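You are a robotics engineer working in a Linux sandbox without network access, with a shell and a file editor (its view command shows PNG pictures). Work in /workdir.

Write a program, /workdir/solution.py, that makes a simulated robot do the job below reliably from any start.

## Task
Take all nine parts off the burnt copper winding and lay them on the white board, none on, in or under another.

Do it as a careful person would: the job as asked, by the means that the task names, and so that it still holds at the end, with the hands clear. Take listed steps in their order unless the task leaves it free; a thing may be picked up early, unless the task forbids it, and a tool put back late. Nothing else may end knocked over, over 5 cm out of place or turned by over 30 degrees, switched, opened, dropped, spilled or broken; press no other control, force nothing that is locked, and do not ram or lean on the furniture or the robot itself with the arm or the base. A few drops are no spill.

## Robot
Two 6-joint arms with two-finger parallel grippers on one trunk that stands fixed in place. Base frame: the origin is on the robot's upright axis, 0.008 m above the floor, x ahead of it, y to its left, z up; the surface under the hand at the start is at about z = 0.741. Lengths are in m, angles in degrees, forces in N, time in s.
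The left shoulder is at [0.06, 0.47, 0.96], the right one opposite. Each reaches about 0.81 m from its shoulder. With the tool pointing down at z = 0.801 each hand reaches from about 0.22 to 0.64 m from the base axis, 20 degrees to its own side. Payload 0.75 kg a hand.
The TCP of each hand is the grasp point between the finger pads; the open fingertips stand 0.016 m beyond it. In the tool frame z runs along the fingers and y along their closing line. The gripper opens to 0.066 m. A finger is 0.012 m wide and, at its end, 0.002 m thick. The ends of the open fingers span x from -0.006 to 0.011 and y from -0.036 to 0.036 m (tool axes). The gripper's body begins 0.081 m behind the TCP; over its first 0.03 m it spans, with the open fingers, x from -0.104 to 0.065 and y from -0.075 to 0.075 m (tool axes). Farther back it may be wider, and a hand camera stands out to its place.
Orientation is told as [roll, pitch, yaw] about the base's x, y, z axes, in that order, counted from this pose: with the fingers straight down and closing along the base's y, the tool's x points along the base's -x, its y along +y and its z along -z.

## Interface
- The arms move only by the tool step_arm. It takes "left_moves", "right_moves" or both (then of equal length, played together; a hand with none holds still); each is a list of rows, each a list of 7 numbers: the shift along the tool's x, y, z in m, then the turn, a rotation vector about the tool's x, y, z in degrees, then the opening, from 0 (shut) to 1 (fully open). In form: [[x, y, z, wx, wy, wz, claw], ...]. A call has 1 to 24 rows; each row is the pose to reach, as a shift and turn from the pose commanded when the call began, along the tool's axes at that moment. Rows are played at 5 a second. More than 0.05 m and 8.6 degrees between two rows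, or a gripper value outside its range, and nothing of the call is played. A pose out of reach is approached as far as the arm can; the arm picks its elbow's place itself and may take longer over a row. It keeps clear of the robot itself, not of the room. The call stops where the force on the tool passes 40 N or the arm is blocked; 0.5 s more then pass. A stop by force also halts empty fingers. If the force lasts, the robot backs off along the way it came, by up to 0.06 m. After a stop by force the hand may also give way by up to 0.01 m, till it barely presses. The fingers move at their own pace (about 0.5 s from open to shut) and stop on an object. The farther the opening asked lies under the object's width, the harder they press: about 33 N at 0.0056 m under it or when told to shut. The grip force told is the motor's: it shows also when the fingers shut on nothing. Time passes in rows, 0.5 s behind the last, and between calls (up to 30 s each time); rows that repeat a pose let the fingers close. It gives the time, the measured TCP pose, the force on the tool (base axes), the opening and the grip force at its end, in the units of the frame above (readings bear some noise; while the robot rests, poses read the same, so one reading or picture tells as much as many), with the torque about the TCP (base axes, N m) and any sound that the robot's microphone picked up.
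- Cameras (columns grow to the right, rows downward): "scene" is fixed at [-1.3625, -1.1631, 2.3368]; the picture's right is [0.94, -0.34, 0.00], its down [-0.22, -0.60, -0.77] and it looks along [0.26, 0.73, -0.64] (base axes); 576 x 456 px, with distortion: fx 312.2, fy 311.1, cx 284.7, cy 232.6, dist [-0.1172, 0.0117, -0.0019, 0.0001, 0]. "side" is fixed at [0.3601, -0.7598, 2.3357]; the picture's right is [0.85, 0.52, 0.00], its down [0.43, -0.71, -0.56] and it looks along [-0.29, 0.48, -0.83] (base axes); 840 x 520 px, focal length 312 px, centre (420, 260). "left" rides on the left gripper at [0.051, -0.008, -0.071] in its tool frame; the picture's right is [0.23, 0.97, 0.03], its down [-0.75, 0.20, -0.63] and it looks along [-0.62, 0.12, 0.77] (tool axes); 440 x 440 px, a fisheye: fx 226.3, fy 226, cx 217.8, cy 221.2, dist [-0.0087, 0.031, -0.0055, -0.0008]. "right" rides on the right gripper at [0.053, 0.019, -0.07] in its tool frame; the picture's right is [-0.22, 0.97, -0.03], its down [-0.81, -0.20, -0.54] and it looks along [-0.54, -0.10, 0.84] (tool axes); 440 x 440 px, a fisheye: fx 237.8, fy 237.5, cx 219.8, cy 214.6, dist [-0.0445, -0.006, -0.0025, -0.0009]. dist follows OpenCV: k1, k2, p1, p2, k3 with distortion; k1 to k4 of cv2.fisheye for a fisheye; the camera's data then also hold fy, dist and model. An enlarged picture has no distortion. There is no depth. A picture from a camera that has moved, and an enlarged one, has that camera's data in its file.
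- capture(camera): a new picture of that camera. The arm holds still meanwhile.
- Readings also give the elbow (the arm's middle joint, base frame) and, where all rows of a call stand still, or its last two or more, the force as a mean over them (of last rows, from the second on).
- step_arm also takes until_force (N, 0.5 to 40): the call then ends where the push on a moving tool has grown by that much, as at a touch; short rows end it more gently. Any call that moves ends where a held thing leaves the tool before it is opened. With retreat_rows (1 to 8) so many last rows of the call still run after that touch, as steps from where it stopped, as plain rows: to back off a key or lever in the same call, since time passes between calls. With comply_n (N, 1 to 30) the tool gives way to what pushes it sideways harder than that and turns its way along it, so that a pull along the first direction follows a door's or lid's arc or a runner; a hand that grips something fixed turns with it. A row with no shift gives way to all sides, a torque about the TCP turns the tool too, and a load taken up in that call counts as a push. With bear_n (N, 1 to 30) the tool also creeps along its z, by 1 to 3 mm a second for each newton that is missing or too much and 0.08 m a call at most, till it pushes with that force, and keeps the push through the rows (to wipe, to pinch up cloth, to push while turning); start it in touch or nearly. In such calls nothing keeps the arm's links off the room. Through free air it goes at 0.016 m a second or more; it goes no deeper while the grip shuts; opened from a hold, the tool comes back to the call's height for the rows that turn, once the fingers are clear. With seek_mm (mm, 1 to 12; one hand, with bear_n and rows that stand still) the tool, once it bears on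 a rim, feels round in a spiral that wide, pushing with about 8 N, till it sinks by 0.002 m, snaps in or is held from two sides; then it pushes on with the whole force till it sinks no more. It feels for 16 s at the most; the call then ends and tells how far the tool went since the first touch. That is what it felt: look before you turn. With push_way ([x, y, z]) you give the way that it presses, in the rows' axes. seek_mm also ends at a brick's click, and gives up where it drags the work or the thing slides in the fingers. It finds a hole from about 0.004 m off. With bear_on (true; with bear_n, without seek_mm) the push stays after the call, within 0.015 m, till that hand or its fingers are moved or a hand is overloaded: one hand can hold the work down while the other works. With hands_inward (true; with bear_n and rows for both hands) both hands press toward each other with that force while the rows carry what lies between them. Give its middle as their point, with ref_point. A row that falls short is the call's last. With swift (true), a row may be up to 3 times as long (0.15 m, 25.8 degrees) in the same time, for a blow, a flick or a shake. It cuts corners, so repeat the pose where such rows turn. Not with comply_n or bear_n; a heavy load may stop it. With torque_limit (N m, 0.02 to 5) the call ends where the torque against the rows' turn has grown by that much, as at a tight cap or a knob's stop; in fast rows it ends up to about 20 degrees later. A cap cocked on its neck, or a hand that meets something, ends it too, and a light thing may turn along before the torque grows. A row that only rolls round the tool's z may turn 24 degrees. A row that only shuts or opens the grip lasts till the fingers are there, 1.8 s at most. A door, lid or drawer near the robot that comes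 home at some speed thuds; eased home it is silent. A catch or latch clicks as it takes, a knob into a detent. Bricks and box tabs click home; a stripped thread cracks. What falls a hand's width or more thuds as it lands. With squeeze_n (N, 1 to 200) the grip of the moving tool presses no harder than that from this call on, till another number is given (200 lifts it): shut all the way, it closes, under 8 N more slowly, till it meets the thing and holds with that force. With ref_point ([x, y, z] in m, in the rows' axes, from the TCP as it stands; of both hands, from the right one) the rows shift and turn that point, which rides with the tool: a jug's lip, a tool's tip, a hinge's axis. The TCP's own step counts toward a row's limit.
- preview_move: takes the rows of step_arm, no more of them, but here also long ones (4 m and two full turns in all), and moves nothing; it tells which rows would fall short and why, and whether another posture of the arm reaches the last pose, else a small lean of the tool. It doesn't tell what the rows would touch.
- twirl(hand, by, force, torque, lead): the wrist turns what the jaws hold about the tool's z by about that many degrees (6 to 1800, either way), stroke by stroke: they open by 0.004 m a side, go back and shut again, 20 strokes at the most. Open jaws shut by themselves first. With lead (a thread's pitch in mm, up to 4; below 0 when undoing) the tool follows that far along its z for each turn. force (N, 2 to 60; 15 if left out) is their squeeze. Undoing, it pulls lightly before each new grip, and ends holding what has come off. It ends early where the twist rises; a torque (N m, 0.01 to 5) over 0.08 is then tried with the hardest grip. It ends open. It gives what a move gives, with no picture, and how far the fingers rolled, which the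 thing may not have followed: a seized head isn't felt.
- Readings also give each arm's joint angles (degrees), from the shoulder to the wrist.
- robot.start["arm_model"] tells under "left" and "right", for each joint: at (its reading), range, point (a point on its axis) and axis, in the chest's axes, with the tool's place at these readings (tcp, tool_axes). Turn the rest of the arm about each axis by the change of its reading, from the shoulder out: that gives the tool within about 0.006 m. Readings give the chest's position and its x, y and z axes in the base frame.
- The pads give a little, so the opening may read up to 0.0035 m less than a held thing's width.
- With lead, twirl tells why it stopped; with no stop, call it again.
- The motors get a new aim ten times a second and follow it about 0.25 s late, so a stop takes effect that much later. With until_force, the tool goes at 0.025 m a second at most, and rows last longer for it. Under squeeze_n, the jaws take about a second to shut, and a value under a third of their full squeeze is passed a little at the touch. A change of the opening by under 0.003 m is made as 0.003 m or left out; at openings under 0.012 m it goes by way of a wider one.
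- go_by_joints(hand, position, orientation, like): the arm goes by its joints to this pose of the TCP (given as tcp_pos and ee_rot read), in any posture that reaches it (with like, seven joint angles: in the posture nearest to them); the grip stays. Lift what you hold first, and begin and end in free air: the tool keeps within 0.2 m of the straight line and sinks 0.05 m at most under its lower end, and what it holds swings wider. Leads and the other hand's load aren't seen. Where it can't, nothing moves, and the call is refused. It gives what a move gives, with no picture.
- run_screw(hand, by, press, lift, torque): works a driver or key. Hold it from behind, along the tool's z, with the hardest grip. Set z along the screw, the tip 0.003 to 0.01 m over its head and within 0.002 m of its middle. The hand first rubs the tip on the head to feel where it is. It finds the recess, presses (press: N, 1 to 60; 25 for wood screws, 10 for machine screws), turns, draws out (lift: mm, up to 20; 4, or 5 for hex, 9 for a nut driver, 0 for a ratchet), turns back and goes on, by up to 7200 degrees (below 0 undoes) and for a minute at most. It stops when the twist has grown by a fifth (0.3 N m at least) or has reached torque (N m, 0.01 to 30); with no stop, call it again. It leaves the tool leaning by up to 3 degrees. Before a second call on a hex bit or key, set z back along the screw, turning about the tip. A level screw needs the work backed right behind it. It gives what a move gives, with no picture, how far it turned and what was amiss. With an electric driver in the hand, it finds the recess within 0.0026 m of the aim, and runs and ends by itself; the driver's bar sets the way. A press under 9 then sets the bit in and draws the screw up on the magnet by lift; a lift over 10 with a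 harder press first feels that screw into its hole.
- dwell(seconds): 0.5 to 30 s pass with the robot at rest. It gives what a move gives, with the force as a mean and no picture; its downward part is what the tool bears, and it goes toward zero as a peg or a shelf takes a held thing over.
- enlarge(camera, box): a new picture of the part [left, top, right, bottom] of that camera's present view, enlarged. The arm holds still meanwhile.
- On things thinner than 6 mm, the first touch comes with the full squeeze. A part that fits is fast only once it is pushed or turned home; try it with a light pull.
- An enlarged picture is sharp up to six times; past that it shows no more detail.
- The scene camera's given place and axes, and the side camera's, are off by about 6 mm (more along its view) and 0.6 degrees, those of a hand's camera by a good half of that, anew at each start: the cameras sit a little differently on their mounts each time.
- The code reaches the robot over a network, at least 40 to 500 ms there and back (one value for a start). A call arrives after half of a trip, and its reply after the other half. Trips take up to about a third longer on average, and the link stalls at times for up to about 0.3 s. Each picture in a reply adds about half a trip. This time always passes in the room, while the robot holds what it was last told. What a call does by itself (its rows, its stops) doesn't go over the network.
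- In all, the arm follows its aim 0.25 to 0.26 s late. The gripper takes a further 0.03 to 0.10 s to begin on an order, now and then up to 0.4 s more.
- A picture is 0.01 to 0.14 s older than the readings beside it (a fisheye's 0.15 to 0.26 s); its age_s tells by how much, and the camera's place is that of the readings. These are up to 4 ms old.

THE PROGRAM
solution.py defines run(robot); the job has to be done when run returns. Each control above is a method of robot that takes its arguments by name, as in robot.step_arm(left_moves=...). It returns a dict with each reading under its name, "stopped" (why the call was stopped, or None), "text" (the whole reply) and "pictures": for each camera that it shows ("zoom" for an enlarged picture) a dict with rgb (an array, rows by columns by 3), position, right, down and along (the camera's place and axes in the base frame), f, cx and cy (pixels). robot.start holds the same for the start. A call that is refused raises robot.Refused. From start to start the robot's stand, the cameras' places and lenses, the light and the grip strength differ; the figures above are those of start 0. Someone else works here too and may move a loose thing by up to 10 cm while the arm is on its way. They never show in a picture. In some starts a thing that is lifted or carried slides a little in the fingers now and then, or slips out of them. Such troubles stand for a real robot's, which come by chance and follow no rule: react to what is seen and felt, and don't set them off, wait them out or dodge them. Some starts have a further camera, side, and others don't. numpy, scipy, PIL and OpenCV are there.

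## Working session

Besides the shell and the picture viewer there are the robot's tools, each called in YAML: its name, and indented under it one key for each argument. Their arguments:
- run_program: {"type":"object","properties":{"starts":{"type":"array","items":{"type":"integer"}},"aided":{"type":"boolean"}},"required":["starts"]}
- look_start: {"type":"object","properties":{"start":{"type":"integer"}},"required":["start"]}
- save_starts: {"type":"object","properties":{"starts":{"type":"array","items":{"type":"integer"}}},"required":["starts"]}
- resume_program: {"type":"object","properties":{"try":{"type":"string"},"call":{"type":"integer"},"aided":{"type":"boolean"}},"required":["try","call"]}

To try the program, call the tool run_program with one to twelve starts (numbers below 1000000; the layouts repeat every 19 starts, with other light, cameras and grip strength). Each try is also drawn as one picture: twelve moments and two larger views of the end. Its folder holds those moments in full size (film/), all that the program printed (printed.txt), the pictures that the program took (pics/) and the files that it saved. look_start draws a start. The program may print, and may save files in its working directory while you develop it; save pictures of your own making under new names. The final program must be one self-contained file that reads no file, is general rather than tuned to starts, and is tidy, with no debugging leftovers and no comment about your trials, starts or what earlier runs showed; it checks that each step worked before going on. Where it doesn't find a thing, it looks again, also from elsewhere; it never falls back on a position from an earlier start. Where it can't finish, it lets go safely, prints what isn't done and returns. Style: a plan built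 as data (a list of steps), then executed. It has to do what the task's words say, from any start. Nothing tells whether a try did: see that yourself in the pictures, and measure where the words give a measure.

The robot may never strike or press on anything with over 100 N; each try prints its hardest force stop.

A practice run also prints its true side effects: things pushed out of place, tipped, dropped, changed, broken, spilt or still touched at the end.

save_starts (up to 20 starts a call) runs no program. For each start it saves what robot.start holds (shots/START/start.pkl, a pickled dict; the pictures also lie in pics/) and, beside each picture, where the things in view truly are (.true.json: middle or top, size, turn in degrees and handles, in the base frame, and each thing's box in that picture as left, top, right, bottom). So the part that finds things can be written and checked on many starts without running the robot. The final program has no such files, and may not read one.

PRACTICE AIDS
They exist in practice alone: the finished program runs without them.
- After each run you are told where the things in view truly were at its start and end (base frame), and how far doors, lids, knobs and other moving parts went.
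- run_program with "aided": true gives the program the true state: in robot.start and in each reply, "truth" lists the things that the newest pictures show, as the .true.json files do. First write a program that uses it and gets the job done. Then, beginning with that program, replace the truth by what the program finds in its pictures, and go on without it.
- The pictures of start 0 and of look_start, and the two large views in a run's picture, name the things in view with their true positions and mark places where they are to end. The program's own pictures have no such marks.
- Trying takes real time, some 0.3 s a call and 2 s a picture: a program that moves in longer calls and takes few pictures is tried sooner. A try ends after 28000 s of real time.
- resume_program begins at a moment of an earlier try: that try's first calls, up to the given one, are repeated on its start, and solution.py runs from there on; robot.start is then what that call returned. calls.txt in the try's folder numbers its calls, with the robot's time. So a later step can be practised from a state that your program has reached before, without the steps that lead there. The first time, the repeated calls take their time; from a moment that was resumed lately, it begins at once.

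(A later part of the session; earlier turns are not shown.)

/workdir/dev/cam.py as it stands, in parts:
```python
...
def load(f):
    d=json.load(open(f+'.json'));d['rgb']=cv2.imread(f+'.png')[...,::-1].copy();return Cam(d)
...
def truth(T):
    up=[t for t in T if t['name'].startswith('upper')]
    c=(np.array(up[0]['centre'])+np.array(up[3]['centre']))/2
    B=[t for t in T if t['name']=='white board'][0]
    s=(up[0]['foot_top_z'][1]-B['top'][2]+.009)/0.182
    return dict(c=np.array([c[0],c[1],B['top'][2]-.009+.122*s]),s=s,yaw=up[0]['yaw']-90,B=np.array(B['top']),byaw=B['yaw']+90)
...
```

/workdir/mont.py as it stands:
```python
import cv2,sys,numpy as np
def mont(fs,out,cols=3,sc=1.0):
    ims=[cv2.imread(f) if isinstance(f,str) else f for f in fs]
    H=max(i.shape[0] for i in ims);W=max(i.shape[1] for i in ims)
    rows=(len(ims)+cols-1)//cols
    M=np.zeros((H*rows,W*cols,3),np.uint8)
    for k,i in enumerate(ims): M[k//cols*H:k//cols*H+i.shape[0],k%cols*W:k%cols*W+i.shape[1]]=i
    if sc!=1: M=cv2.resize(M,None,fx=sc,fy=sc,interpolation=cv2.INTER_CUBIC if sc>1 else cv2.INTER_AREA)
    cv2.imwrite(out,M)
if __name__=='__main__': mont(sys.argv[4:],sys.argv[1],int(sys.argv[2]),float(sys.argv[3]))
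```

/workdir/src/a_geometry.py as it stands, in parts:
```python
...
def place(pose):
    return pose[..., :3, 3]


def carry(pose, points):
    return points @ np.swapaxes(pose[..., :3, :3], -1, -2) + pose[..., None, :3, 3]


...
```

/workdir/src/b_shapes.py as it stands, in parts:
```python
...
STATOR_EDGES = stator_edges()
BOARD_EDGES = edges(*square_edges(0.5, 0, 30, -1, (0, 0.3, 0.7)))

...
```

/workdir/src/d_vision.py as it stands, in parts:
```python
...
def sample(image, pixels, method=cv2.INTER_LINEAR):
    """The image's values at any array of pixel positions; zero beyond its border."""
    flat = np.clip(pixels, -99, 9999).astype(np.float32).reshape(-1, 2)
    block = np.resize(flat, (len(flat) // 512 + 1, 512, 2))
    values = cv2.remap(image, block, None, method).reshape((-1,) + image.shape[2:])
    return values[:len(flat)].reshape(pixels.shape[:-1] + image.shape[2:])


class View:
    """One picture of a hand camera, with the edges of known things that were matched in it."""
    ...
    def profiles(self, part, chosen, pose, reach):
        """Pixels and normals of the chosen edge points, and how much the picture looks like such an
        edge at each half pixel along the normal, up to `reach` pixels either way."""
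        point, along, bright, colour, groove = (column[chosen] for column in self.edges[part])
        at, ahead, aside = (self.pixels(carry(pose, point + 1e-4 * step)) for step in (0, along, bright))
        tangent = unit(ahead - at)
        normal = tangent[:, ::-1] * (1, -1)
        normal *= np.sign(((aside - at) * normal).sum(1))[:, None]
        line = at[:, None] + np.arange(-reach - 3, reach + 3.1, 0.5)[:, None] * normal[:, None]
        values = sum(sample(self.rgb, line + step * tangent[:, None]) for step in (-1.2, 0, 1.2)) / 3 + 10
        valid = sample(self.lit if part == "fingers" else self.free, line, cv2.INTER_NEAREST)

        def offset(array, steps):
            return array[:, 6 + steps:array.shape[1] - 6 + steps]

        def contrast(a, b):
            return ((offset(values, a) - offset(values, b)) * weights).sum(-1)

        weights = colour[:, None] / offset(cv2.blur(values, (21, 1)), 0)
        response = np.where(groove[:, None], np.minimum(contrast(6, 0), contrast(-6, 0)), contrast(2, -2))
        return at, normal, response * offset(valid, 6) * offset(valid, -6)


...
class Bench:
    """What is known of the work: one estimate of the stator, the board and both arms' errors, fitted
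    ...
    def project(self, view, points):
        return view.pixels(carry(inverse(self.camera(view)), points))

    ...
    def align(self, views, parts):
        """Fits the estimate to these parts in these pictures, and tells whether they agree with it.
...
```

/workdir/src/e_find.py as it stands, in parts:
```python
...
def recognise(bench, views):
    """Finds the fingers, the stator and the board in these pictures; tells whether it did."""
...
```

View /workdir/start0/pics/000_left.png

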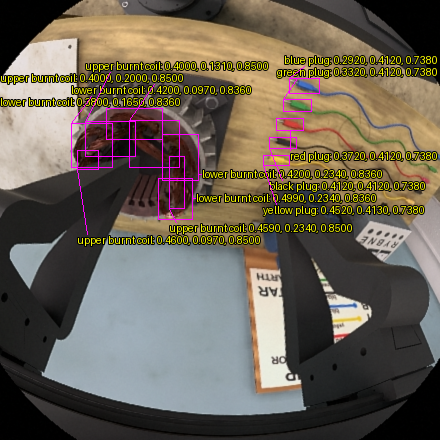

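```bash
cd /workdir && cat dev/base0.py dev/exp1.py dev/exp2.py; ls runs runs/004_start0 runs/004_start0/pics | head -80
```

```text
import numpy as np, pickle, cv2
from scipy.spatial.transform import Rotation as Rot
np.set_printoptions(precision=4,suppress=True,linewidth=200)
R0=np.diag([-1.,1,-1])
def rx(a): return Rot.from_euler('x',a,degrees=True).as_matrix()
def ry(a): return Rot.from_euler('y',a,degrees=True).as_matrix()
def rz(a): return Rot.from_euler('z',a,degrees=True).as_matrix()
def E(r,p,y): return Rot.from_euler('xyz',[r,p,y],degrees=True).as_matrix()@R0
def pose(r,h): return np.array(r[h+'_tcp_pos']), E(*r[h+'_ee_rot'])
SH={'left':np.array([.06,.47,.96]),'right':np.array([.06,-.47,.96])}
M={'left':-1,'right':1}
LIM=np.array([[-175,175],[-104,70],[12,178],[-175,175],[-105,126],[-175,175.]])
def fk(h,q):
    m=M[h];A=rz(m*q[0]);B=A@ry(q[1]+q[2]);R=B@rz(m*q[3])@ry(q[4])@rz(m*q[5])
    return SH[h]+A@ry(q[1])@[.06,0,.3]+B[:,2]*.3+R[:,2]*.2,R
def ik(h,p,R):
    m=M[h];w=p-.2*R[:,2]-SH[h];az=np.degrees(np.arctan2(w[1],w[0]));r=np.hypot(w[0],w[1]);d=np.hypot(r,w[2])
    L1=np.hypot(.06,.3);L2=.3;off=np.degrees(np.arctan2(.06,.3))
    if d>L1+L2: return None
    bend=np.degrees(np.arccos((d*d-L1*L1-L2*L2)/(2*L1*L2)))
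    a1=np.degrees(np.arctan2(r,w[2])-np.arccos((d*d+L1*L1-L2*L2)/(2*L1*d)))
    W=(rz(az)@ry(a1+bend)).T@R
    return np.array([m*az,a1-off,bend+off,m*np.degrees(np.arctan2(W[1,2],W[0,2])),np.degrees(np.arccos(W[2,2])),m*np.degrees(np.arctan2(W[2,1],-W[2,0]))])
def ok(q,mg=3): return q is not None and (q>LIM[:,0]+mg).all() and (q<LIM[:,1]-mg).all()
class Bot:
    def __init__(s,robot):
        s.r=robot;s.last=robot.start;s.cmd={h:pose(s.last,h) for h in M};s.g={h:1. for h in M};s.log=[('start',robot.start,None)]
    def rows(s,h,poses,g=None,tag='',**k):
        if g is not None: s.g[h]=g
        for i in range(0,len(poses),24):
            p0,Ra=s.cmd[h];ch=poses[i:i+24]
            rows=[[float(x) for x in [*(Ra.T@(p-p0)),*Rot.from_matrix(Ra.T@R).as_rotvec(degrees=True),s.g[h]]] for p,R in ch]
            r=s.r.step_arm(**{h+'_moves':rows},**k);s.last=r;s.cmd[h]=ch[-1]
            s.log.append(('go',r,(h,s.cmd[h],tag)))
            p,R=pose(r,h)
            print(tag,h,'t',r['t'],'p',p,'err',(p-s.cmd[h][0])*1000,Rot.from_matrix(R@s.cmd[h][1].T).as_rotvec(degrees=True).round(1),'F',r[h+'_ft_force'],'w',r[h+'_gripper_width'],r[h+'_finger_force'],'q',r[h+'_joint angles'],r['stopped'],{k:v for k,v in r.items() if k not in s.r.start and 'allow' not in k})
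            if r['stopped']:
                s.cmd[h]=(p,R);break
        return r
    def line(s,h,p,R=None,g=None,step=0.03,hold=0,**k):
        p0,Ra=s.cmd[h];R=Ra if R is None else R;p=np.array(p,float)
        w=Rot.from_matrix(Ra.T@R).as_rotvec(degrees=True)
        n=int(max(1,np.ceil(np.linalg.norm(p-p0)/step),np.ceil(np.linalg.norm(w)/8)))
        return s.rows(h,[(p0+(p-p0)*i/n,Ra@Rot.from_rotvec(w*i/n,degrees=True).as_matrix()) for i in list(range(1,n+1))+[n]*hold],g,**k)
    def joint(s,h,p,R,g=None,**k):
        qa=ik(h,*s.cmd[h]);qb=ik(h,np.array(p,float),R)
        n=1
        while True:
            P=[fk(h,qa+(qb-qa)*i/n) for i in range(n+1)]
            if all(np.linalg.norm(a[0]-b[0])<.035 and Rot.from_matrix(a[1].T@b[1]).magnitude()<np.radians(8) for a,b in zip(P,P[1:])) and np.abs(qb-qa).max()/n<12: break
            n+=1
        return s.rows(h,P[1:],g,**k)
    def settle(s,h,p,R,n=2):
        for _ in range(n):
            pm,Rm=pose(s.last,h)
            s.line(h,s.cmd[h][0]+(p-pm),R@Rm.T@s.cmd[h][1],tag='settle')
    def grip(s,h,g,n=4,**k): return s.rows(h,[s.cmd[h]]*n,g,tag='grip',**k)
    def shot(s,h,tag=''):
        r=s.r.capture(camera=h);s.log.append(('cap',r,(h,{k:v for k,v in s.last.items() if k!='pictures'},tag)));return r
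    def zoom(s,cam,pt,half,tag=''):
        c=s.r.start['pictures'][cam];d=np.array(pt)-c['position'];x=np.array([d@c['right'],d@c['down']])/(d@c['along'])
        if 'dist' in c:
            r2=x@x;x=x*(1+c['dist'][0]*r2+c['dist'][1]*r2*r2)
        u,v=x*c['f']+[c['cx'],c['cy']];H,W=c['rgb'].shape[:2]
        r=s.r.enlarge(camera=cam,box=[int(u-W/2/half),int(v-H/2/half),int(u+W/2/half),int(v+H/2/half)]);s.log.append(('zoom',r,(cam,{k:v for k,v in s.last.items() if k!='pictures'},tag)));return r
    def coils(s,r=None): return [t for t in (r or s.last)['truth'] if 'coil' in t['name']]
    def save(s): pickle.dump(s.log,open('log.pkl','wb'))
def stator_truth(things):
    up=[t for t in things if t['name'].startswith('upper')]
    c=(np.array(up[0]['centre'])+np.array(up[3]['centre']))/2
    sc=up[0]['size'][2]/0.128
    return c[:2],up[0]['foot_top_z'][0],sc,up[0]['yaw']-90
def run(robot):
    b=Bot(robot)
    try: main(b)
    finally: b.save()
def main(b):
    c,z0,sc,yaw=stator_truth(b.last['truth'])
    b.joint('right',[0.3,-0.35,1.05],E(0,0,0))
    b.joint('left',[0.3,0.45,1.05],E(0,0,0))
    b.zoom('scene',[*c,0.83],7);b.zoom('side',[*c,0.83],7)
    b.zoom('scene',[.3,-.35,1.1],7);b.zoom('side',[.3,-.35,1.1],5)
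    for ang,r,h,al,spot in ((150,0.0685,0.119,30,(0.42,-0.12)),(210,0.0685,0.119,30,(0.33,-0.14)),(180,0.09,0.091,35,(0.5,-0.05))):
        C=rz(ang+yaw)   # u,v,w
        p=np.array([*c,z0])+C@[r*sc,0,h*sc]
        best=None
        for fl in (90,-90):
            G=ry(al)@rz(fl)@R0
            q=ik('left',p,C@G);print(q)
            if ok(q) and (best is None or abs(q[5])<best[0]): best=(abs(q[5]),G)
        G=best[1];R=C@G
        b.joint('left',p-0.06*R[:,2]+[0,0,.05],R,g=0.7)
        b.line('left',p-0.05*R[:,2],R);b.settle('left',p-0.05*R[:,2],R)
        b.shot('left','pre')
        b.line('left',b.cmd['left'][0]+0.05*R[:,2],step=0.015);b.settle('left',p,R,1)
        b.shot('left','at')
        b.grip('left',0)
        b.shot('left','gripped')
        for i in range(8):
            b.line('left',b.cmd['left'][0]+[0,0,0.015],step=0.005,tag='pull')
            print([ (t['centre'],t['yaw'],t['tilt']) for t in b.coils() if t['foot_top_z'][0]>z0+0.0005])
        b.shot('left','pulled')
        b.joint('left',[0.36,0.03,1.0],rz(120)@G)
        for y in (45,):
            Rr=E(0,-50,90);b.joint('right',[0.36,-0.07,0.95],Rr)
            r_=b.shot('right','coil');print([ (t['centre'],t['yaw'],t['tilt']) for t in b.coils(r_) if t['foot_top_z'][0]>z0+0.0005])
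        b.joint('right',[0.3,-0.35,1.05],E(0,0,0))
        b.zoom('scene',[.36,.03,1.0],7);b.zoom('side',[.36,.03,1.0],7)
        az=np.degrees(np.arctan2(spot[1]-.47,spot[0]-.06))
        C2=rz(az)@ry(-75)
        print(ik('left',np.array([*spot,0.78]),C2@G))
        b.joint('left',[*spot,0.95],C2@G)
        b.line('left',[*spot,0.82])
        b.line('left',[*spot,0.741+0.036],step=0.01,tag='down')
        b.shot('left','down');b.zoom('side',[*spot,.78],6)
        b.grip('left',0.6)
        b.line('left',b.cmd['left'][0]-0.05*b.cmd['left'][1][:,2],step=0.01)
        b.line('left',b.cmd['left'][0]+[0,0,.2])
        r_=b.shot('left','laid');print([ (t['centre'],t['yaw'],t['tilt'],t['foot_top_z']) for t in b.coils(r_) if t['foot_top_z'][0]<z0-0.005])
    b.zoom('side',[.42,-.15,.75],5)
def run(robot):
    b=Bot(robot)
    import io,contextlib
    try:
        with contextlib.redirect_stdout(io.StringIO()): main(b)
    finally: b.save()
    print([e[1]['stopped'] for e in b.log if e[1]['stopped']])
def main(b):
    T=b.last['truth']
    c,z0,sc,yaw=stator_truth(T)
    B=[t for t in T if t['name']=='white board'][0]['top']
    rng=np.random.default_rng(int(c[0]*1e4))
    def views(h,tg,n,zr,dist):
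        k=0
        for it in range(20000):
            if k>=n: break
            t=np.array(tg)+[*rng.uniform(-.06,.06,2),0]
            az=rng.uniform(0,360);R=rz(az)@ry(rng.uniform(0,35))@rz(-az+rng.uniform(-180,180))@R0
            p=t-R@(np.array([.053,0,-.07])+rng.uniform(*dist)*np.array([-.25,0,.97]))
            if zr[0]<p[2]<zr[1] and .22<p[0]<.55 and ok(ik(h,p,R),8) and ik(h,p,R)[4]>15 and abs(ik(h,p,R)[3])<80 and (p[1]>-0.45):
                b.joint(h,p,R,g=float(rng.choice([1,1,.6])));b.shot(h);k+=1
    b.joint('right',[0.3,-0.42,1.08],E(0,0,0))
    views('left',[*c,z0+.07],5,(1.02,1.15),(.25,.4))
    views('left',[*c,z0+.07],8,(z0+.17,1.0),(.15,.25))
    views('left',[B[0]-.05,B[1]+.13,B[2]],3,(z0+.17,1.1),(.25,.45))
    b.joint('left',[0.3,0.47,1.08],E(0,0,0))
    views('right',B,6,(1.0,1.15),(.3,.5))
    views('right',[*c,z0+.07],3,(z0+.18,1.15),(.15,.4))
    views('right',[B[0],B[1]-.03,B[2]],1,(1.0,1.15),(.3,.5))
    views('right',[B[0],B[1]-.03,B[2]],5,(.83,.9),(.14,.25))
runs:
002_start0
003_start0
004_start0
004_start12
004_start3
004_start5
004_start6
004_start8

runs/004_start0:
calls.txt
film
film.png
log.pkl
pics
printed.txt
solution.py

runs/004_start0/pics:
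000_left.json
000_left.png
000_right.json
000_right.png
000_scene.json
000_scene.png
000_side.json
000_side.png
004_left.json
004_left.png
006_left.json
006_left.png
008_left.json
008_left.png
011_left.json
011_left.png
014_left.json
014_left.png
016_left.json
016_left.png
019_left.json
019_left.png
022_left.json
022_left.png
024_left.json
024_left.png
026_left.json
026_left.png
030_left.json
030_left.png
032_left.json
032_left.png
036_left.json
036_left.png
038_left.json
038_left.png
041_left.json
041_left.png
044_left.json
044_left.png
048_right.json
048_right.png
050_right.json
050_right.png
053_right.json
053_right.png
057_right.json
057_right.png
061_right.json
061_right.png
063_right.json
063_right.png
066_right.json
066_right.png
068_right.json
068_right.png
071_right.json
071_right.png
073_right.json
073_right.png
```

```bash
cd /workdir && python mont.py tmp/m.png 6 0.7 $(ls runs/004_start0/pics/*.png | grep -E "left|right" | sed -n '3,32p')
```

```text
(no output)
```

View /workdir/tmp/m.png

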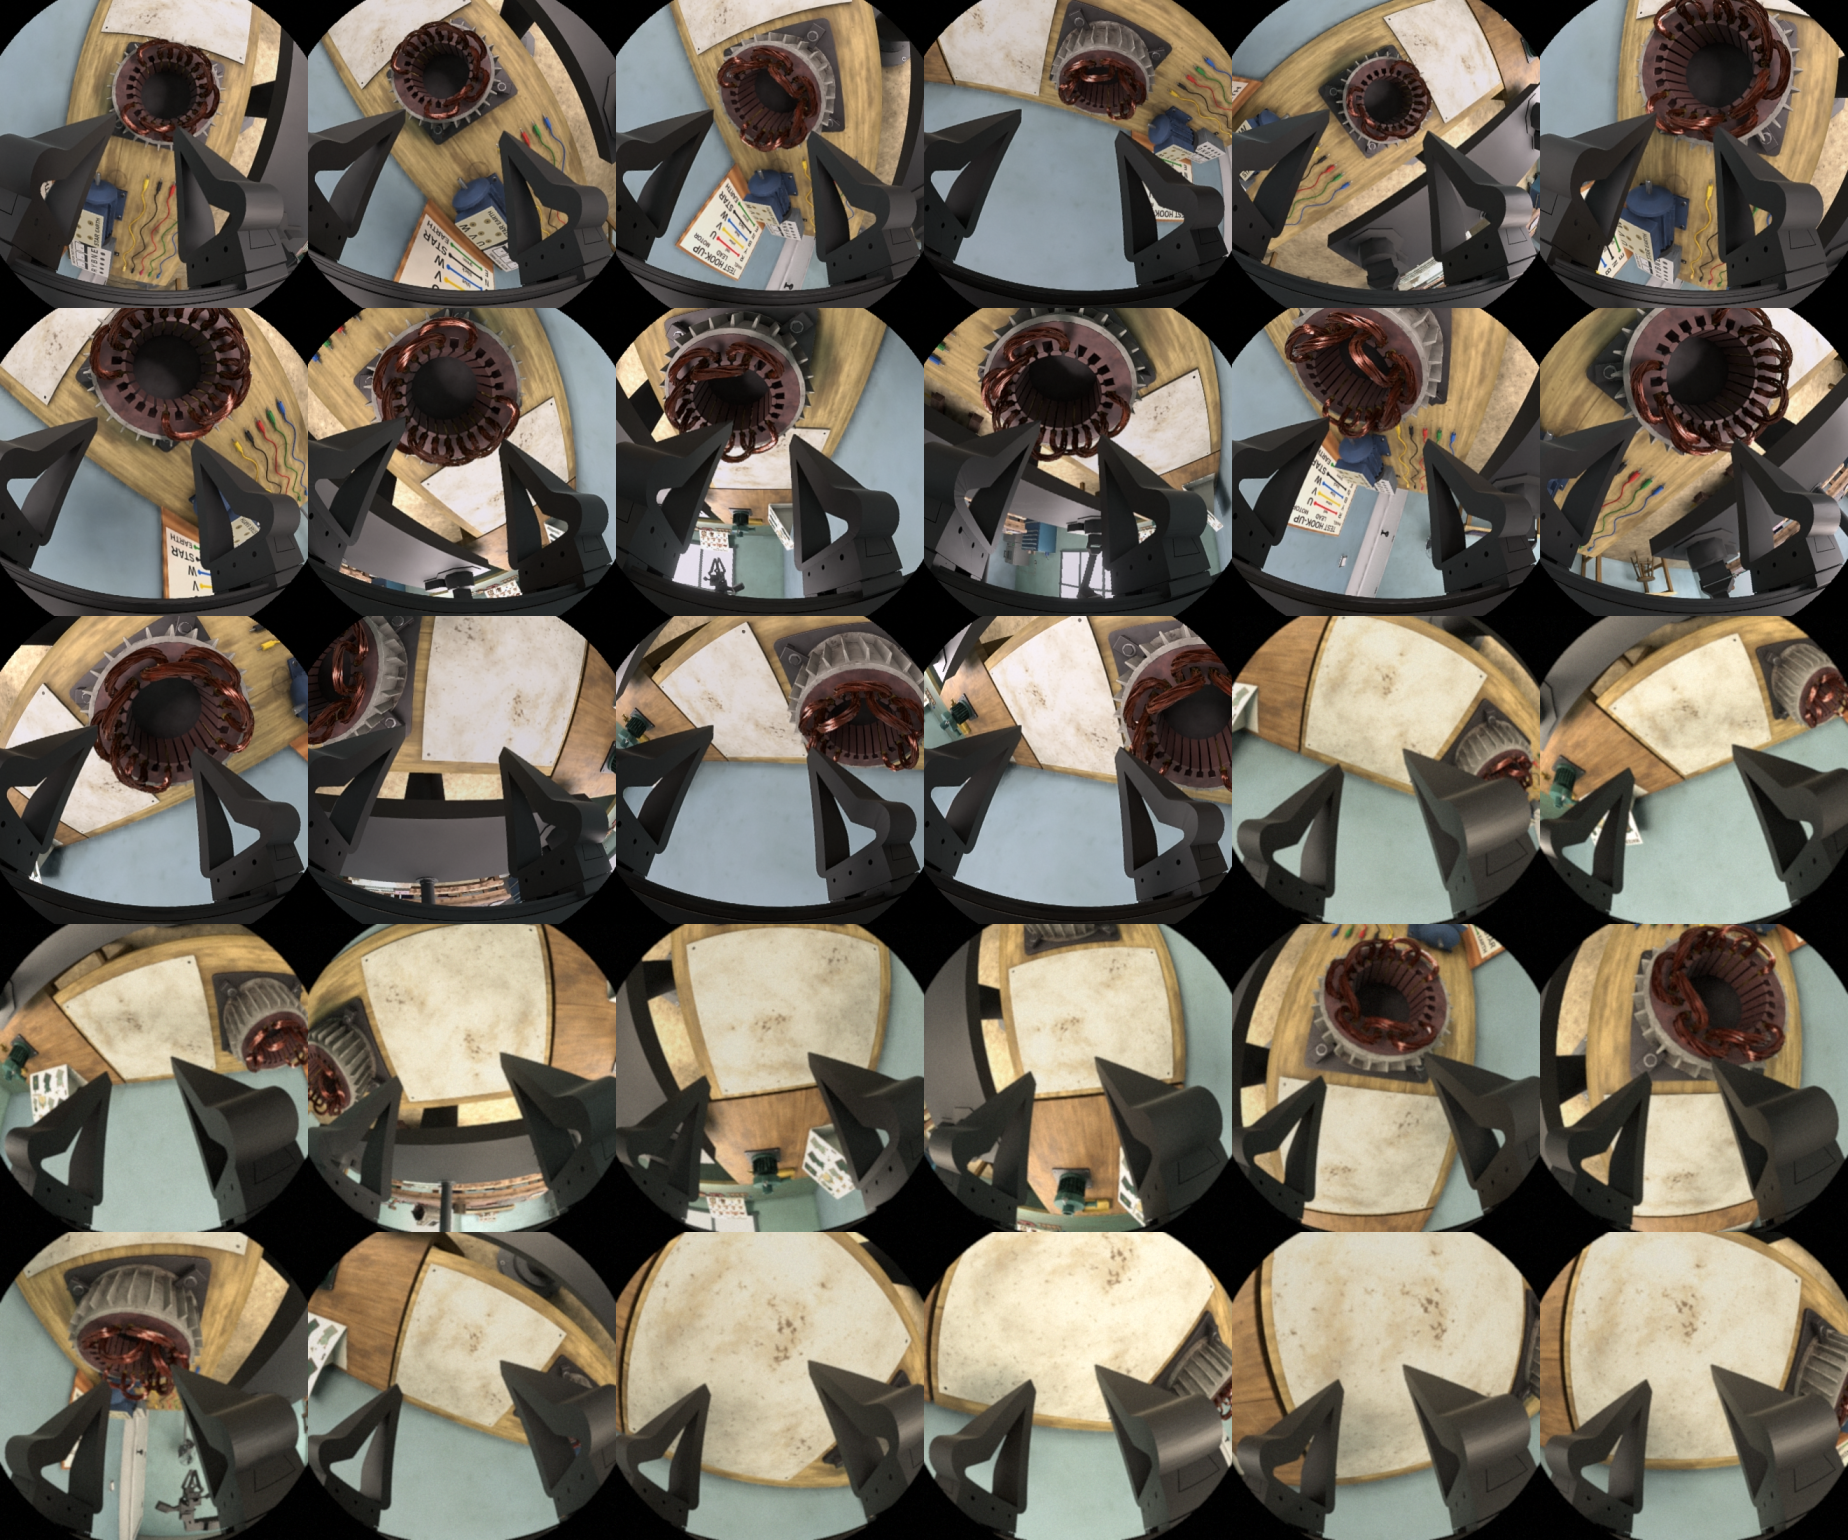

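```bash
cd /workdir && cat > dev/t2.py <<'EOF'
import sys,pickle,time;sys.path.insert(0,'/workdir/dev')
from cam import truth
import glob
for f in sorted(glob.glob('src/[a-e]_*.py')): exec(compile(open(f).read(),f,'exec'))
np.set_printoptions(precision=1,suppress=True,linewidth=200)
class R: pass
def err(b,T):
    s=b.state;return 'stator',(place(b.stator)-T['c'])*1000,round(s[STATOR_YAW]-T['yaw'],1),round(s[SCALE]/T['s'],3),'board',(place(b.board)-T['B'])*1000,round(s[BOARD_YAW]-T['byaw'],1),b.board_half*2000
for s in (0,3,5,6,8,12):
    L=pickle.load(open(f'runs/004_start{s}/log.pkl','rb'))
    r=R();r.start=L[0][1];T=truth(r.start['truth']);b=Bench(r)
    V=[]
    for k,rep,x in L:
        if k=='cap':
            a=[a for a in b.arms if a.side==x[0]][0];a.reading=x[1];V.append(View(a,rep['pictures'][a.side]))
    t=time.time()
    S=[V[i] for i in (0,1,2,13,16,17,18,22)]
    ok=recognise(b,S);print(s,ok,[''.join(k[0] for k in v.matches) for v in S],*err(b,T),round(time.time()-t,1))
    t=time.time();res=''
    for v in V:
        if v not in S: res+=str(int(b.align([v],['fingers']+b.found)))
    print('   ',res,*err(b,T),round(time.time()-t,1))
    print('   ',b.state[10:16],b.state[16:19]*1000,b.state[19:22],b.state[22:28],b.state[28:31]*1000,b.state[31:34])
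    print([t['size'] for t in r.start['truth'] if 'board' in t['name']])
EOF
python dev/t2.py
```

```text
0 True ['fsb', 'fsb', 'fsb', 'fsb', 'fsb', 'fsb', 'fsb', 'fsb'] stator [1.7 1.2 0.3] 0.1 0.997 board [ 1.1 -5.6  0.6] 0.1 [420.7 391.5] 5.6
    11111111111111111111111 stator [ 2.5 -0.7  0.1] -0.3 0.999 board [-0.1 -8.6  0.2] -0.3 [421.5 393.3] 3.7
    [-1.9  0.2 -0.7  4.4 -1.  -0.3] [ 2.9  2.5 -2.2] [-0.1  0.4  0.3] [-1.2  0.2 -0.3  1.9  1.5  2.2] [-2.2 -0.5 -1.4] [0.2 0.1 0.1]
[[0.38, 0.42]]
3 True ['fsb', 'fsb', 'fsb', 'fsb', 'fsb', 'fsb', 'fsb', 'fsb'] stator [-3.9  2.4  6.9] 0.2 0.995 board [-3.  -3.6  7.5] 0.1 [420.7 392.1] 5.5
    11111111111111111111111 stator [-1.1  2.9  0.6] -0.0 1.001 board [-0.5 -4.3  0.4] -0.1 [421.3 393.6] 3.7
    [-0.1 -0.2  0.   1.4  0.3 -0.1] [-4.7 -0.2  6.6] [-0.3  0.2  0.2] [ 0.4 -1.2  2.1  1.2 -3.2  6. ] [-2.9  0.3 -3.2] [ 0.  -0.4  0.2]
[[0.38, 0.42]]
5 True ['fsb', 'fs', 'fs', 'fsb', 'fsb', 'fsb', 'fsb', 'fsb'] stator [ 2.  -0.2 -2.5] -0.5 1.004 board [-2.6 -2.  -3. ] -0.9 [419.8 381.9] 5.5
    11111111111111111111111 stator [ 1.3 -0.1  0.4] -0.5 1.001 board [-1.6 -1.8  0.3] -0.6 [420.  381.7] 3.7
    [ 0.4  0.2 -0.7 -1.1  0.7 -0.2] [-3.4  0.1  3.3] [-0.   0.  -0.1] [ 0.2 -0.1  0.3 -1.5  0.3 -4.7] [-0.4  2.6 -6.3] [-0.1  0.1  0.1]
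[[0.38, 0.42]]
6 True ['fsb', 'fsb', 'fsb', 'fsb', 'fsb', 'fsb', 'fsb', 'fs'] stator [ 0.2  4.6 -1.3] 0.3 1.0 board [ 2.5 -2.9 -1.2] 0.2 [421.6 393.6] 5.8
    11111111111111111111111 stator [-1.8  3.1 -1.1] 0.2 0.999 board [ 0.6 -4.7 -1. ] 0.2 [421.5 394.5] 4.0
    [ 0.1  0.3 -0.3  1.2  1.7 -1.7] [0.4 0.4 1.4] [-0.1  0.2 -0.5] [-0.2 -0.7  1.   1.9 -1.3  1.2] [-2.   1.3 -2. ] [-0.1  0.3  0.3]
[[0.38, 0.42]]
8 True ['fsb', 'fsb', 'fsb', 'fsb', 'fsb', 'fsb', 'fsb', 'fsb'] stator [ 1.4  3.2 -0.4] 0.2 0.999 board [ 2.4  2.7 -0.3] 0.2 [419.6 381.9] 6.1
    11111111111111111111111 stator [1.6 3.4 0.1] 0.2 1.004 board [ 2.   1.4 -0.3] 0.2 [422.8 383. ] 4.1
    [ 0.1  0.1 -0.7  1.5  0.8 -0.1] [2.2 1.9 3.5] [ 0.2  0.3 -0.1] [ 0.5 -0.2 -0.3 -1.1 -0.6 -0.1] [ 2.9 -2.9  1.6] [ 0.3  0.3 -0. ]
[[0.38, 0.42]]
12 True ['fsb', 'fsb', 'fsb', 'fsb', 'fsb', 'fsb', 'fsb', 'fsb'] stator [-2.6  3.7 -4. ] -0.3 1.002 board [-5.2 -3.5 -4.2] -0.2 [420.5 393.9] 6.1
    11111111111111111111111 stator [-1.6  2.9 -2.7] -0.1 1.004 board [-2.4 -4.3 -3.2] 0.0 [421.4 392.8] 4.2
    [-0.4  0.3 -0.1  2.1  1.  -5.2] [ 0.2 -0.5  4.2] [-0.3 -0.3 -0.3] [-0.2 -0.4  0.6  1.5 -0.3  1.7] [-0.1  1.9  1.4] [0.1 0.4 0.1]
[[0.38, 0.42]]
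```

```bash
cd /workdir && sed -i 's/BOARD_EDGES = edges(\*square_edges(0.5, 0, 30, -1, (0, 0.3, 0.7)))/BOARD_EDGES = edges(*square_edges(0.5, 0, 30, -1, (-0.9, 0, 1.3)))/' src/b_shapes.py && python dev/t2.py | grep stator
```

```text
0 True ['fsb', 'fsb', 'fsb', 'fsb', 'fsb', 'fsb', 'fsb', 'fsb'] stator [1.6 0.9 0.4] 0.0 0.997 board [ 0.9 -5.9  0.8] 0.1 [421.3 392. ] 6.5
    11111111111111111111111 stator [ 2.4 -0.9  0.1] -0.3 0.999 board [-0.2 -8.9  0.2] -0.3 [422.  393.9] 4.3
3 True ['fsb', 'fsb', 'fsb', 'fsb', 'fsb', 'fsb', 'fsb', 'fsb'] stator [-4.   2.4  6.9] 0.2 0.995 board [-2.9 -3.4  7.6] 0.1 [420.7 392.2] 6.4
    11111111111111111111111 stator [-1.2  2.8  0.4] -0.1 1.002 board [-0.3 -4.4  0.2] -0.1 [421.3 393.8] 4.3
5 True ['fsb', 'fs', 'fs', 'fsb', 'fsb', 'fsb', 'fsb', 'fsb'] stator [ 1.4 -0.7 -2.8] -0.5 1.004 board [-3.2 -2.4 -3.2] -0.9 [419.8 381.8] 6.3
    11111111111111111111111 stator [ 1.1 -0.4  0.3] -0.6 1.001 board [-1.8 -2.   0.1] -0.6 [420.2 381.9] 3.9
6 True ['fsb', 'fsb', 'fsb', 'fsb', 'fsb', 'fsb', 'fsb', 'fs'] stator [-0.1  4.5 -1.1] 0.3 0.999 board [ 2.6 -2.9 -1. ] 0.2 [422.1 393.8] 6.2
    11111111111111111111111 stator [-1.9  3.1 -1.1] 0.2 0.999 board [ 0.6 -4.6 -1.1] 0.2 [421.9 394.9] 4.0
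8 True ['fsb', 'fsb', 'fsb', 'fsb', 'fsb', 'fsb', 'fsb', 'fsb'] stator [-0.9  1.5  0.6] 0.3 0.998 board [ 0.7 -4.5  0.8] 0.3 [419.  393.1] 6.1
    11111111111111111111111 stator [0.2 1.  1.5] 0.3 1.006 board [ 2.2 -8.9  0.9] 0.3 [423.9 398.2] 4.0
12 True ['fsb', 'fsb', 'fsb', 'fsb', 'fsb', 'fsb', 'fsb', 'fsb'] stator [-2.7  3.7 -3.9] -0.3 1.002 board [-5.1 -3.4 -4.1] -0.1 [420.8 394.3] 5.9
    11111111111111111111111 stator [-1.8  2.8 -2.7] -0.1 1.003 board [-2.6 -4.3 -3.1] 0.0 [421.7 393.2] 3.9
```

```bash
cd /workdir && cat > dev/t3.py <<'EOF'
import sys,pickle,time;sys.path.insert(0,'/workdir/dev')
from cam import truth,mont
import glob
for f in sorted(glob.glob('src/[a-e]_*.py')): exec(compile(open(f).read(),f,'exec'))
np.set_printoptions(precision=1,suppress=True,linewidth=200)
class R: pass
ims=[]
for s in (0,8,12):
    L=pickle.load(open(f'runs/004_start{s}/log.pkl','rb'))
    r=R();r.start=L[0][1];T=truth(r.start['truth']);b=Bench(r)
    V=[]
    for k,rep,x in L:
        if k=='cap':
            a=[a for a in b.arms if a.side==x[0]][0];a.reading=x[1];V.append(View(a,rep['pictures'][a.side]))
    S=[V[i] for i in (0,1,2,13,16,17,18,22)]
    ok=recognise(b,S)
    for i in (16,20):
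        v=V[i];b.align([v],b.found)
        x,y=np.meshgrid(np.linspace(.28,-.28,560),np.linspace(.28,-.28,560),indexing='ij')
        im=sample(v.rgb,b.project(v,carry(b.board,np.stack([x,y,0*x],-1))))
        print(im[250:310,450:510:3].mean(0).T.round())
        im=im[...,::-1].astype(np.uint8).copy()
        h=(b.board_half*1000).round().astype(int);cv2.rectangle(im,(280-h[1],280-h[0]),(280+h[1],280+h[0]),(0,0,255),1);ims.append(im)
mont(ims,'tmp/m.png',3)
EOF
python dev/t3.py
```

```text
[[223. 223. 220. 204. 185. 181. 183. 173. 132.  78.  60.  89. 131. 155. 162. 162. 162. 162. 162. 161.]
 [211. 211. 206. 184. 159. 151. 152. 144. 108.  59.  41.  65.  98. 116. 121. 121. 121. 121. 121. 121.]
 [182. 180. 173. 144. 111.  98.  98.  94.  68.  31.  18.  37.  62.  75.  76.  76.  76.  76.  76.  76.]]
[[210. 211. 212. 208. 194. 173. 158. 139. 106.  70.  59.  82. 115. 138. 147. 150. 151. 152. 152. 152.]
 [199. 200. 200. 195. 176. 151. 133. 116.  85.  52.  40.  58.  85. 103. 110. 112. 113. 113. 113. 113.]
 [171. 171. 171. 163. 140. 110.  90.  75.  52.  25.  17.  32.  54.  67.  71.  71.  71.  71.  71.  71.]]
[[210. 206. 180. 145. 135. 135. 120.  74.  35.  37.  70. 105. 118. 119. 119. 120. 120. 120. 120. 120.]
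 [194. 190. 163. 125. 114. 114. 102.  61.  25.  25.  53.  82.  92.  92.  92.  93.  94.  94.  94.  94.]
 [169. 163. 131.  85.  70.  70.  65.  35.   7.   8.  29.  50.  55.  54.  54.  54.  55.  55.  55.  55.]]
[[216. 217. 220. 220. 220. 219. 205. 141. 117. 127. 136. 142. 145. 145. 107.  43.  28.  49. 102. 125.]
 [199. 200. 203. 203. 203. 202. 190. 127. 100. 107. 115. 120. 124. 125.  92.  35.  24.  42.  82.  98.]
 [172. 174. 176. 177. 177. 176. 165. 102.  65.  63.  67.  71.  73.  76.  56.  16.  12.  25.  50.  57.]]
[[188. 189. 190. 187. 165. 140. 133. 127.  99.  55.  34.  46.  80. 108. 119. 120. 120. 120. 120. 119.]
 [180. 181. 182. 178. 155. 127. 119. 114.  88.  47.  26.  36.  65.  90.  98.  99.  99.  99.  99.  98.]
 [161. 161. 161. 155. 127.  95.  84.  81.  60.  27.  10.  18.  43.  62.  67.  67.  66.  66.  66.  66.]]
[[177. 177. 176. 173. 132. 121. 127. 131. 119.  49.  22.  28.  61. 100. 110. 112. 112. 112. 112. 111.]
 [168. 168. 168. 164. 121. 107. 113. 117. 107.  42.  17.  22.  49.  83.  91.  92.  92.  92.  92.  92.]
 [150. 150. 150. 143.  93.  74.  76.  80.  76.  24.   6.  10.  31.  57.  62.  62.  62.  62.  62.  62.]]
```

View /workdir/tmp/m.png

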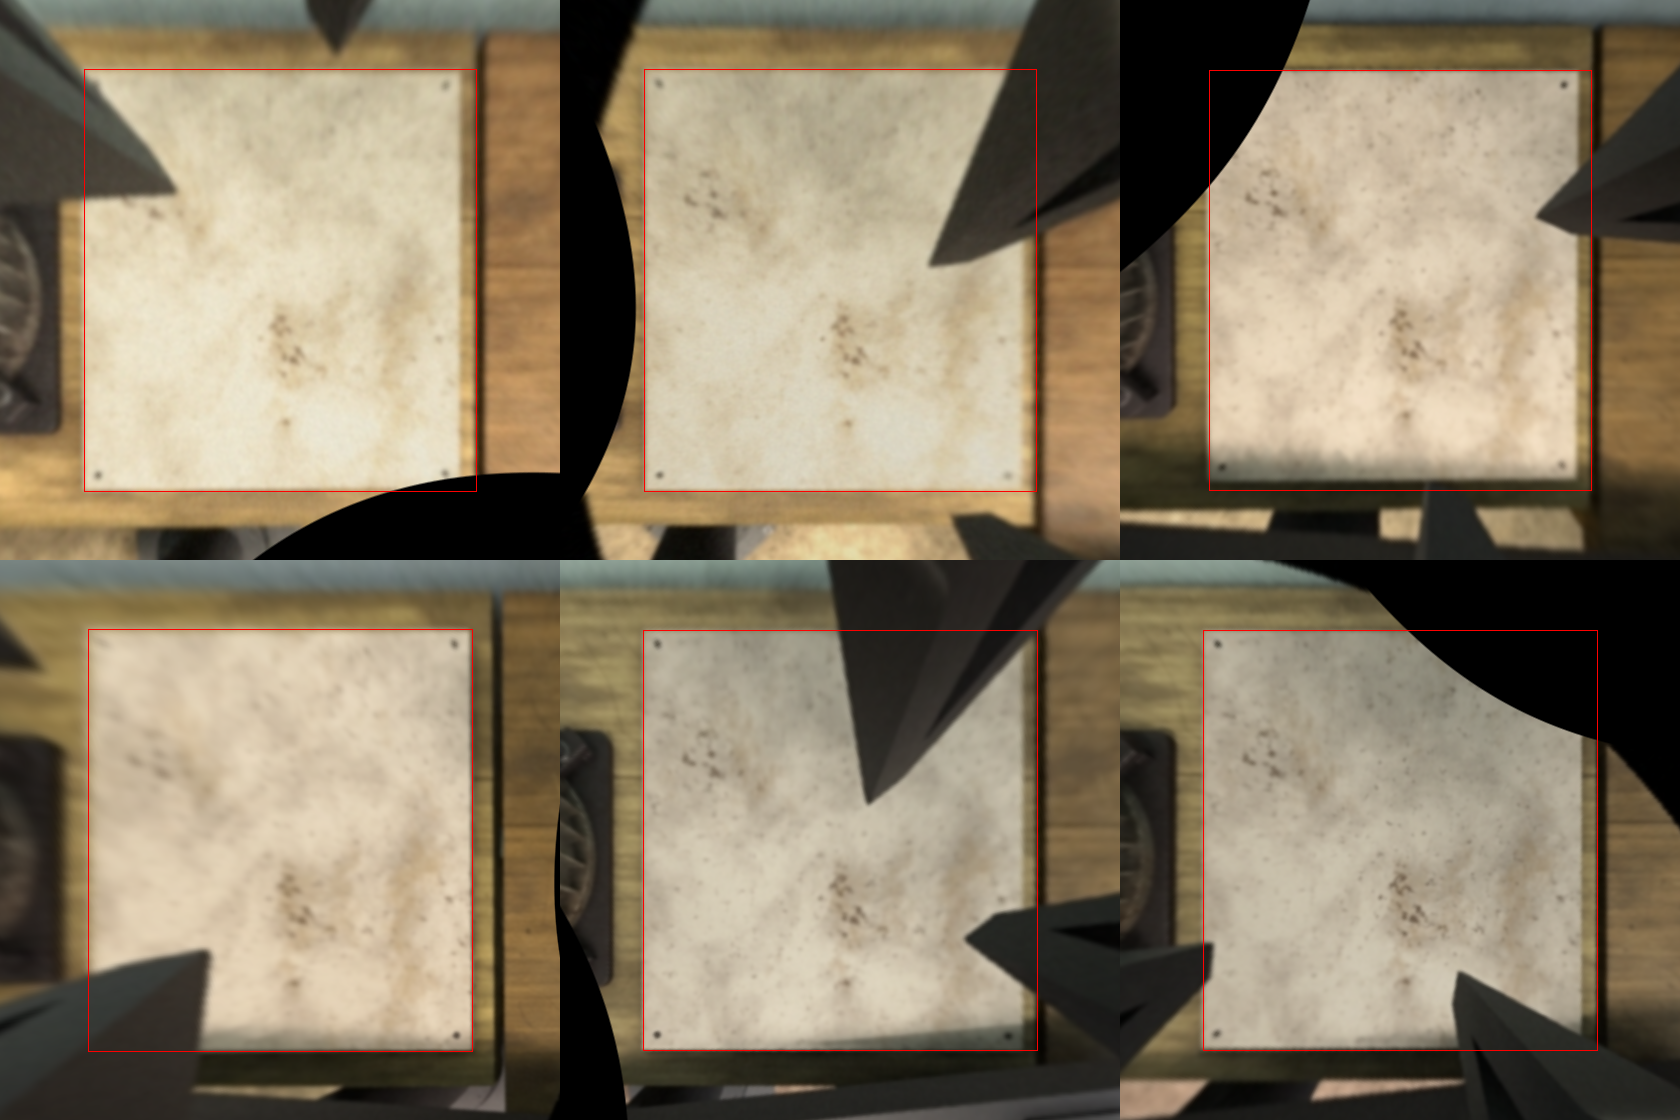

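```bash
cd /workdir && sed -i 's/BOARD_EDGES = edges(\*square_edges(0.5, 0, 30, -1, (-0.9, 0, 1.3)))/BOARD_EDGES = edges(*square_edges(0.5, 0, 30, -1, (0, 0, 1.5)))/' src/b_shapes.py && python - <<'EOF'
s=open('src/d_vision.py').read()
s=s.replace("""        valid = sample(self.lit if part""","""        if part == "board":  # only a step down from white counts
            values = 1 + np.minimum(values / np.median(values.max(1), axis=0), 1.1) ** 3
        valid = sample(self.lit if part""")
open('src/d_vision.py','w').write(s)
EOF
python dev/t2.py | grep stator
```

```text
0 True ['fsb', 'fsb', 'fsb', 'fsb', 'fsb', 'fsb', 'fsb', 'fsb'] stator [ 2.2  2.  -0.9] 0.0 0.997 board [ 1.3  1.1 -0.6] 0.1 [418.6 378. ] 5.7
    11111111111111111111111 stator [ 2.5  0.2 -1.1] -0.4 0.999 board [-0.3 -1.2 -0.9] -0.3 [419.  378.6] 3.9
3 True ['fsb', 'fsb', 'fsb', 'fsb', 'fsb', 'fsb', 'fsb', 'fsb'] stator [-0.9  5.2  2.6] 0.3 0.997 board [0.1 6.1 3. ] 0.2 [420.3 377. ] 5.8
    11111111111111111111111 stator [0.5 4.8 1. ] 0.2 1.001 board [1.5 5.2 0.9] 0.1 [420.3 377.2] 3.7
5 True ['fsb', 'fs', 'fs', 'fsb', 'fsb', 'fsb', 'fsb', 'fsb'] stator [ 1.3 -1.1 -2.1] -0.5 1.004 board [-4.2 -2.6 -2.5] -0.9 [419.8 379.1] 5.7
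    11111111111111111111111 stator [ 0.7 -1.1 -0.2] -0.6 1.003 board [-3.1 -2.7 -0.5] -0.6 [420.1 379. ] 3.6
6 True ['fsb', 'fsb', 'fsb', 'fsb', 'fsb', 'fsb', 'fsb', 'fs'] stator [-0.4  5.4 -1.7] 0.2 1.002 board [ 1.8  4.1 -1.9] 0.2 [419.7 378.4] 5.6
    11111111111111111111111 stator [-1.2  5.3 -0.9] 0.3 0.999 board [ 1.6  4.6 -0.8] 0.4 [418.6 378.1] 3.7
8 True ['fsb', 'fsb', 'fsb', 'fsb', 'fsb', 'fsb', 'fsb', 'fsb'] stator [ 1.3  2.1 -1.9] 0.0 1.002 board [ 0.6  1.1 -2.2] -0.0 [418.5 379.1] 5.5
    11111111111111111111111 stator [1.1 2.4 0.7] 0.2 1.005 board [1.4 0.6 0.2] 0.2 [420.2 379.8] 3.8
12 True ['fsb', 'fsb', 'fsb', 'fsb', 'fsb', 'fsb', 'fsb', 'fsb'] stator [-1.   5.7 -4.6] -0.1 1.004 board [-1.3  4.5 -5.1] 0.0 [419.5 379.6] 5.5
    11111111111111111111111 stator [-1.   4.6 -1.9] 0.1 1.002 board [-0.3  3.7 -2.1] 0.1 [419.  379.2] 3.8
```

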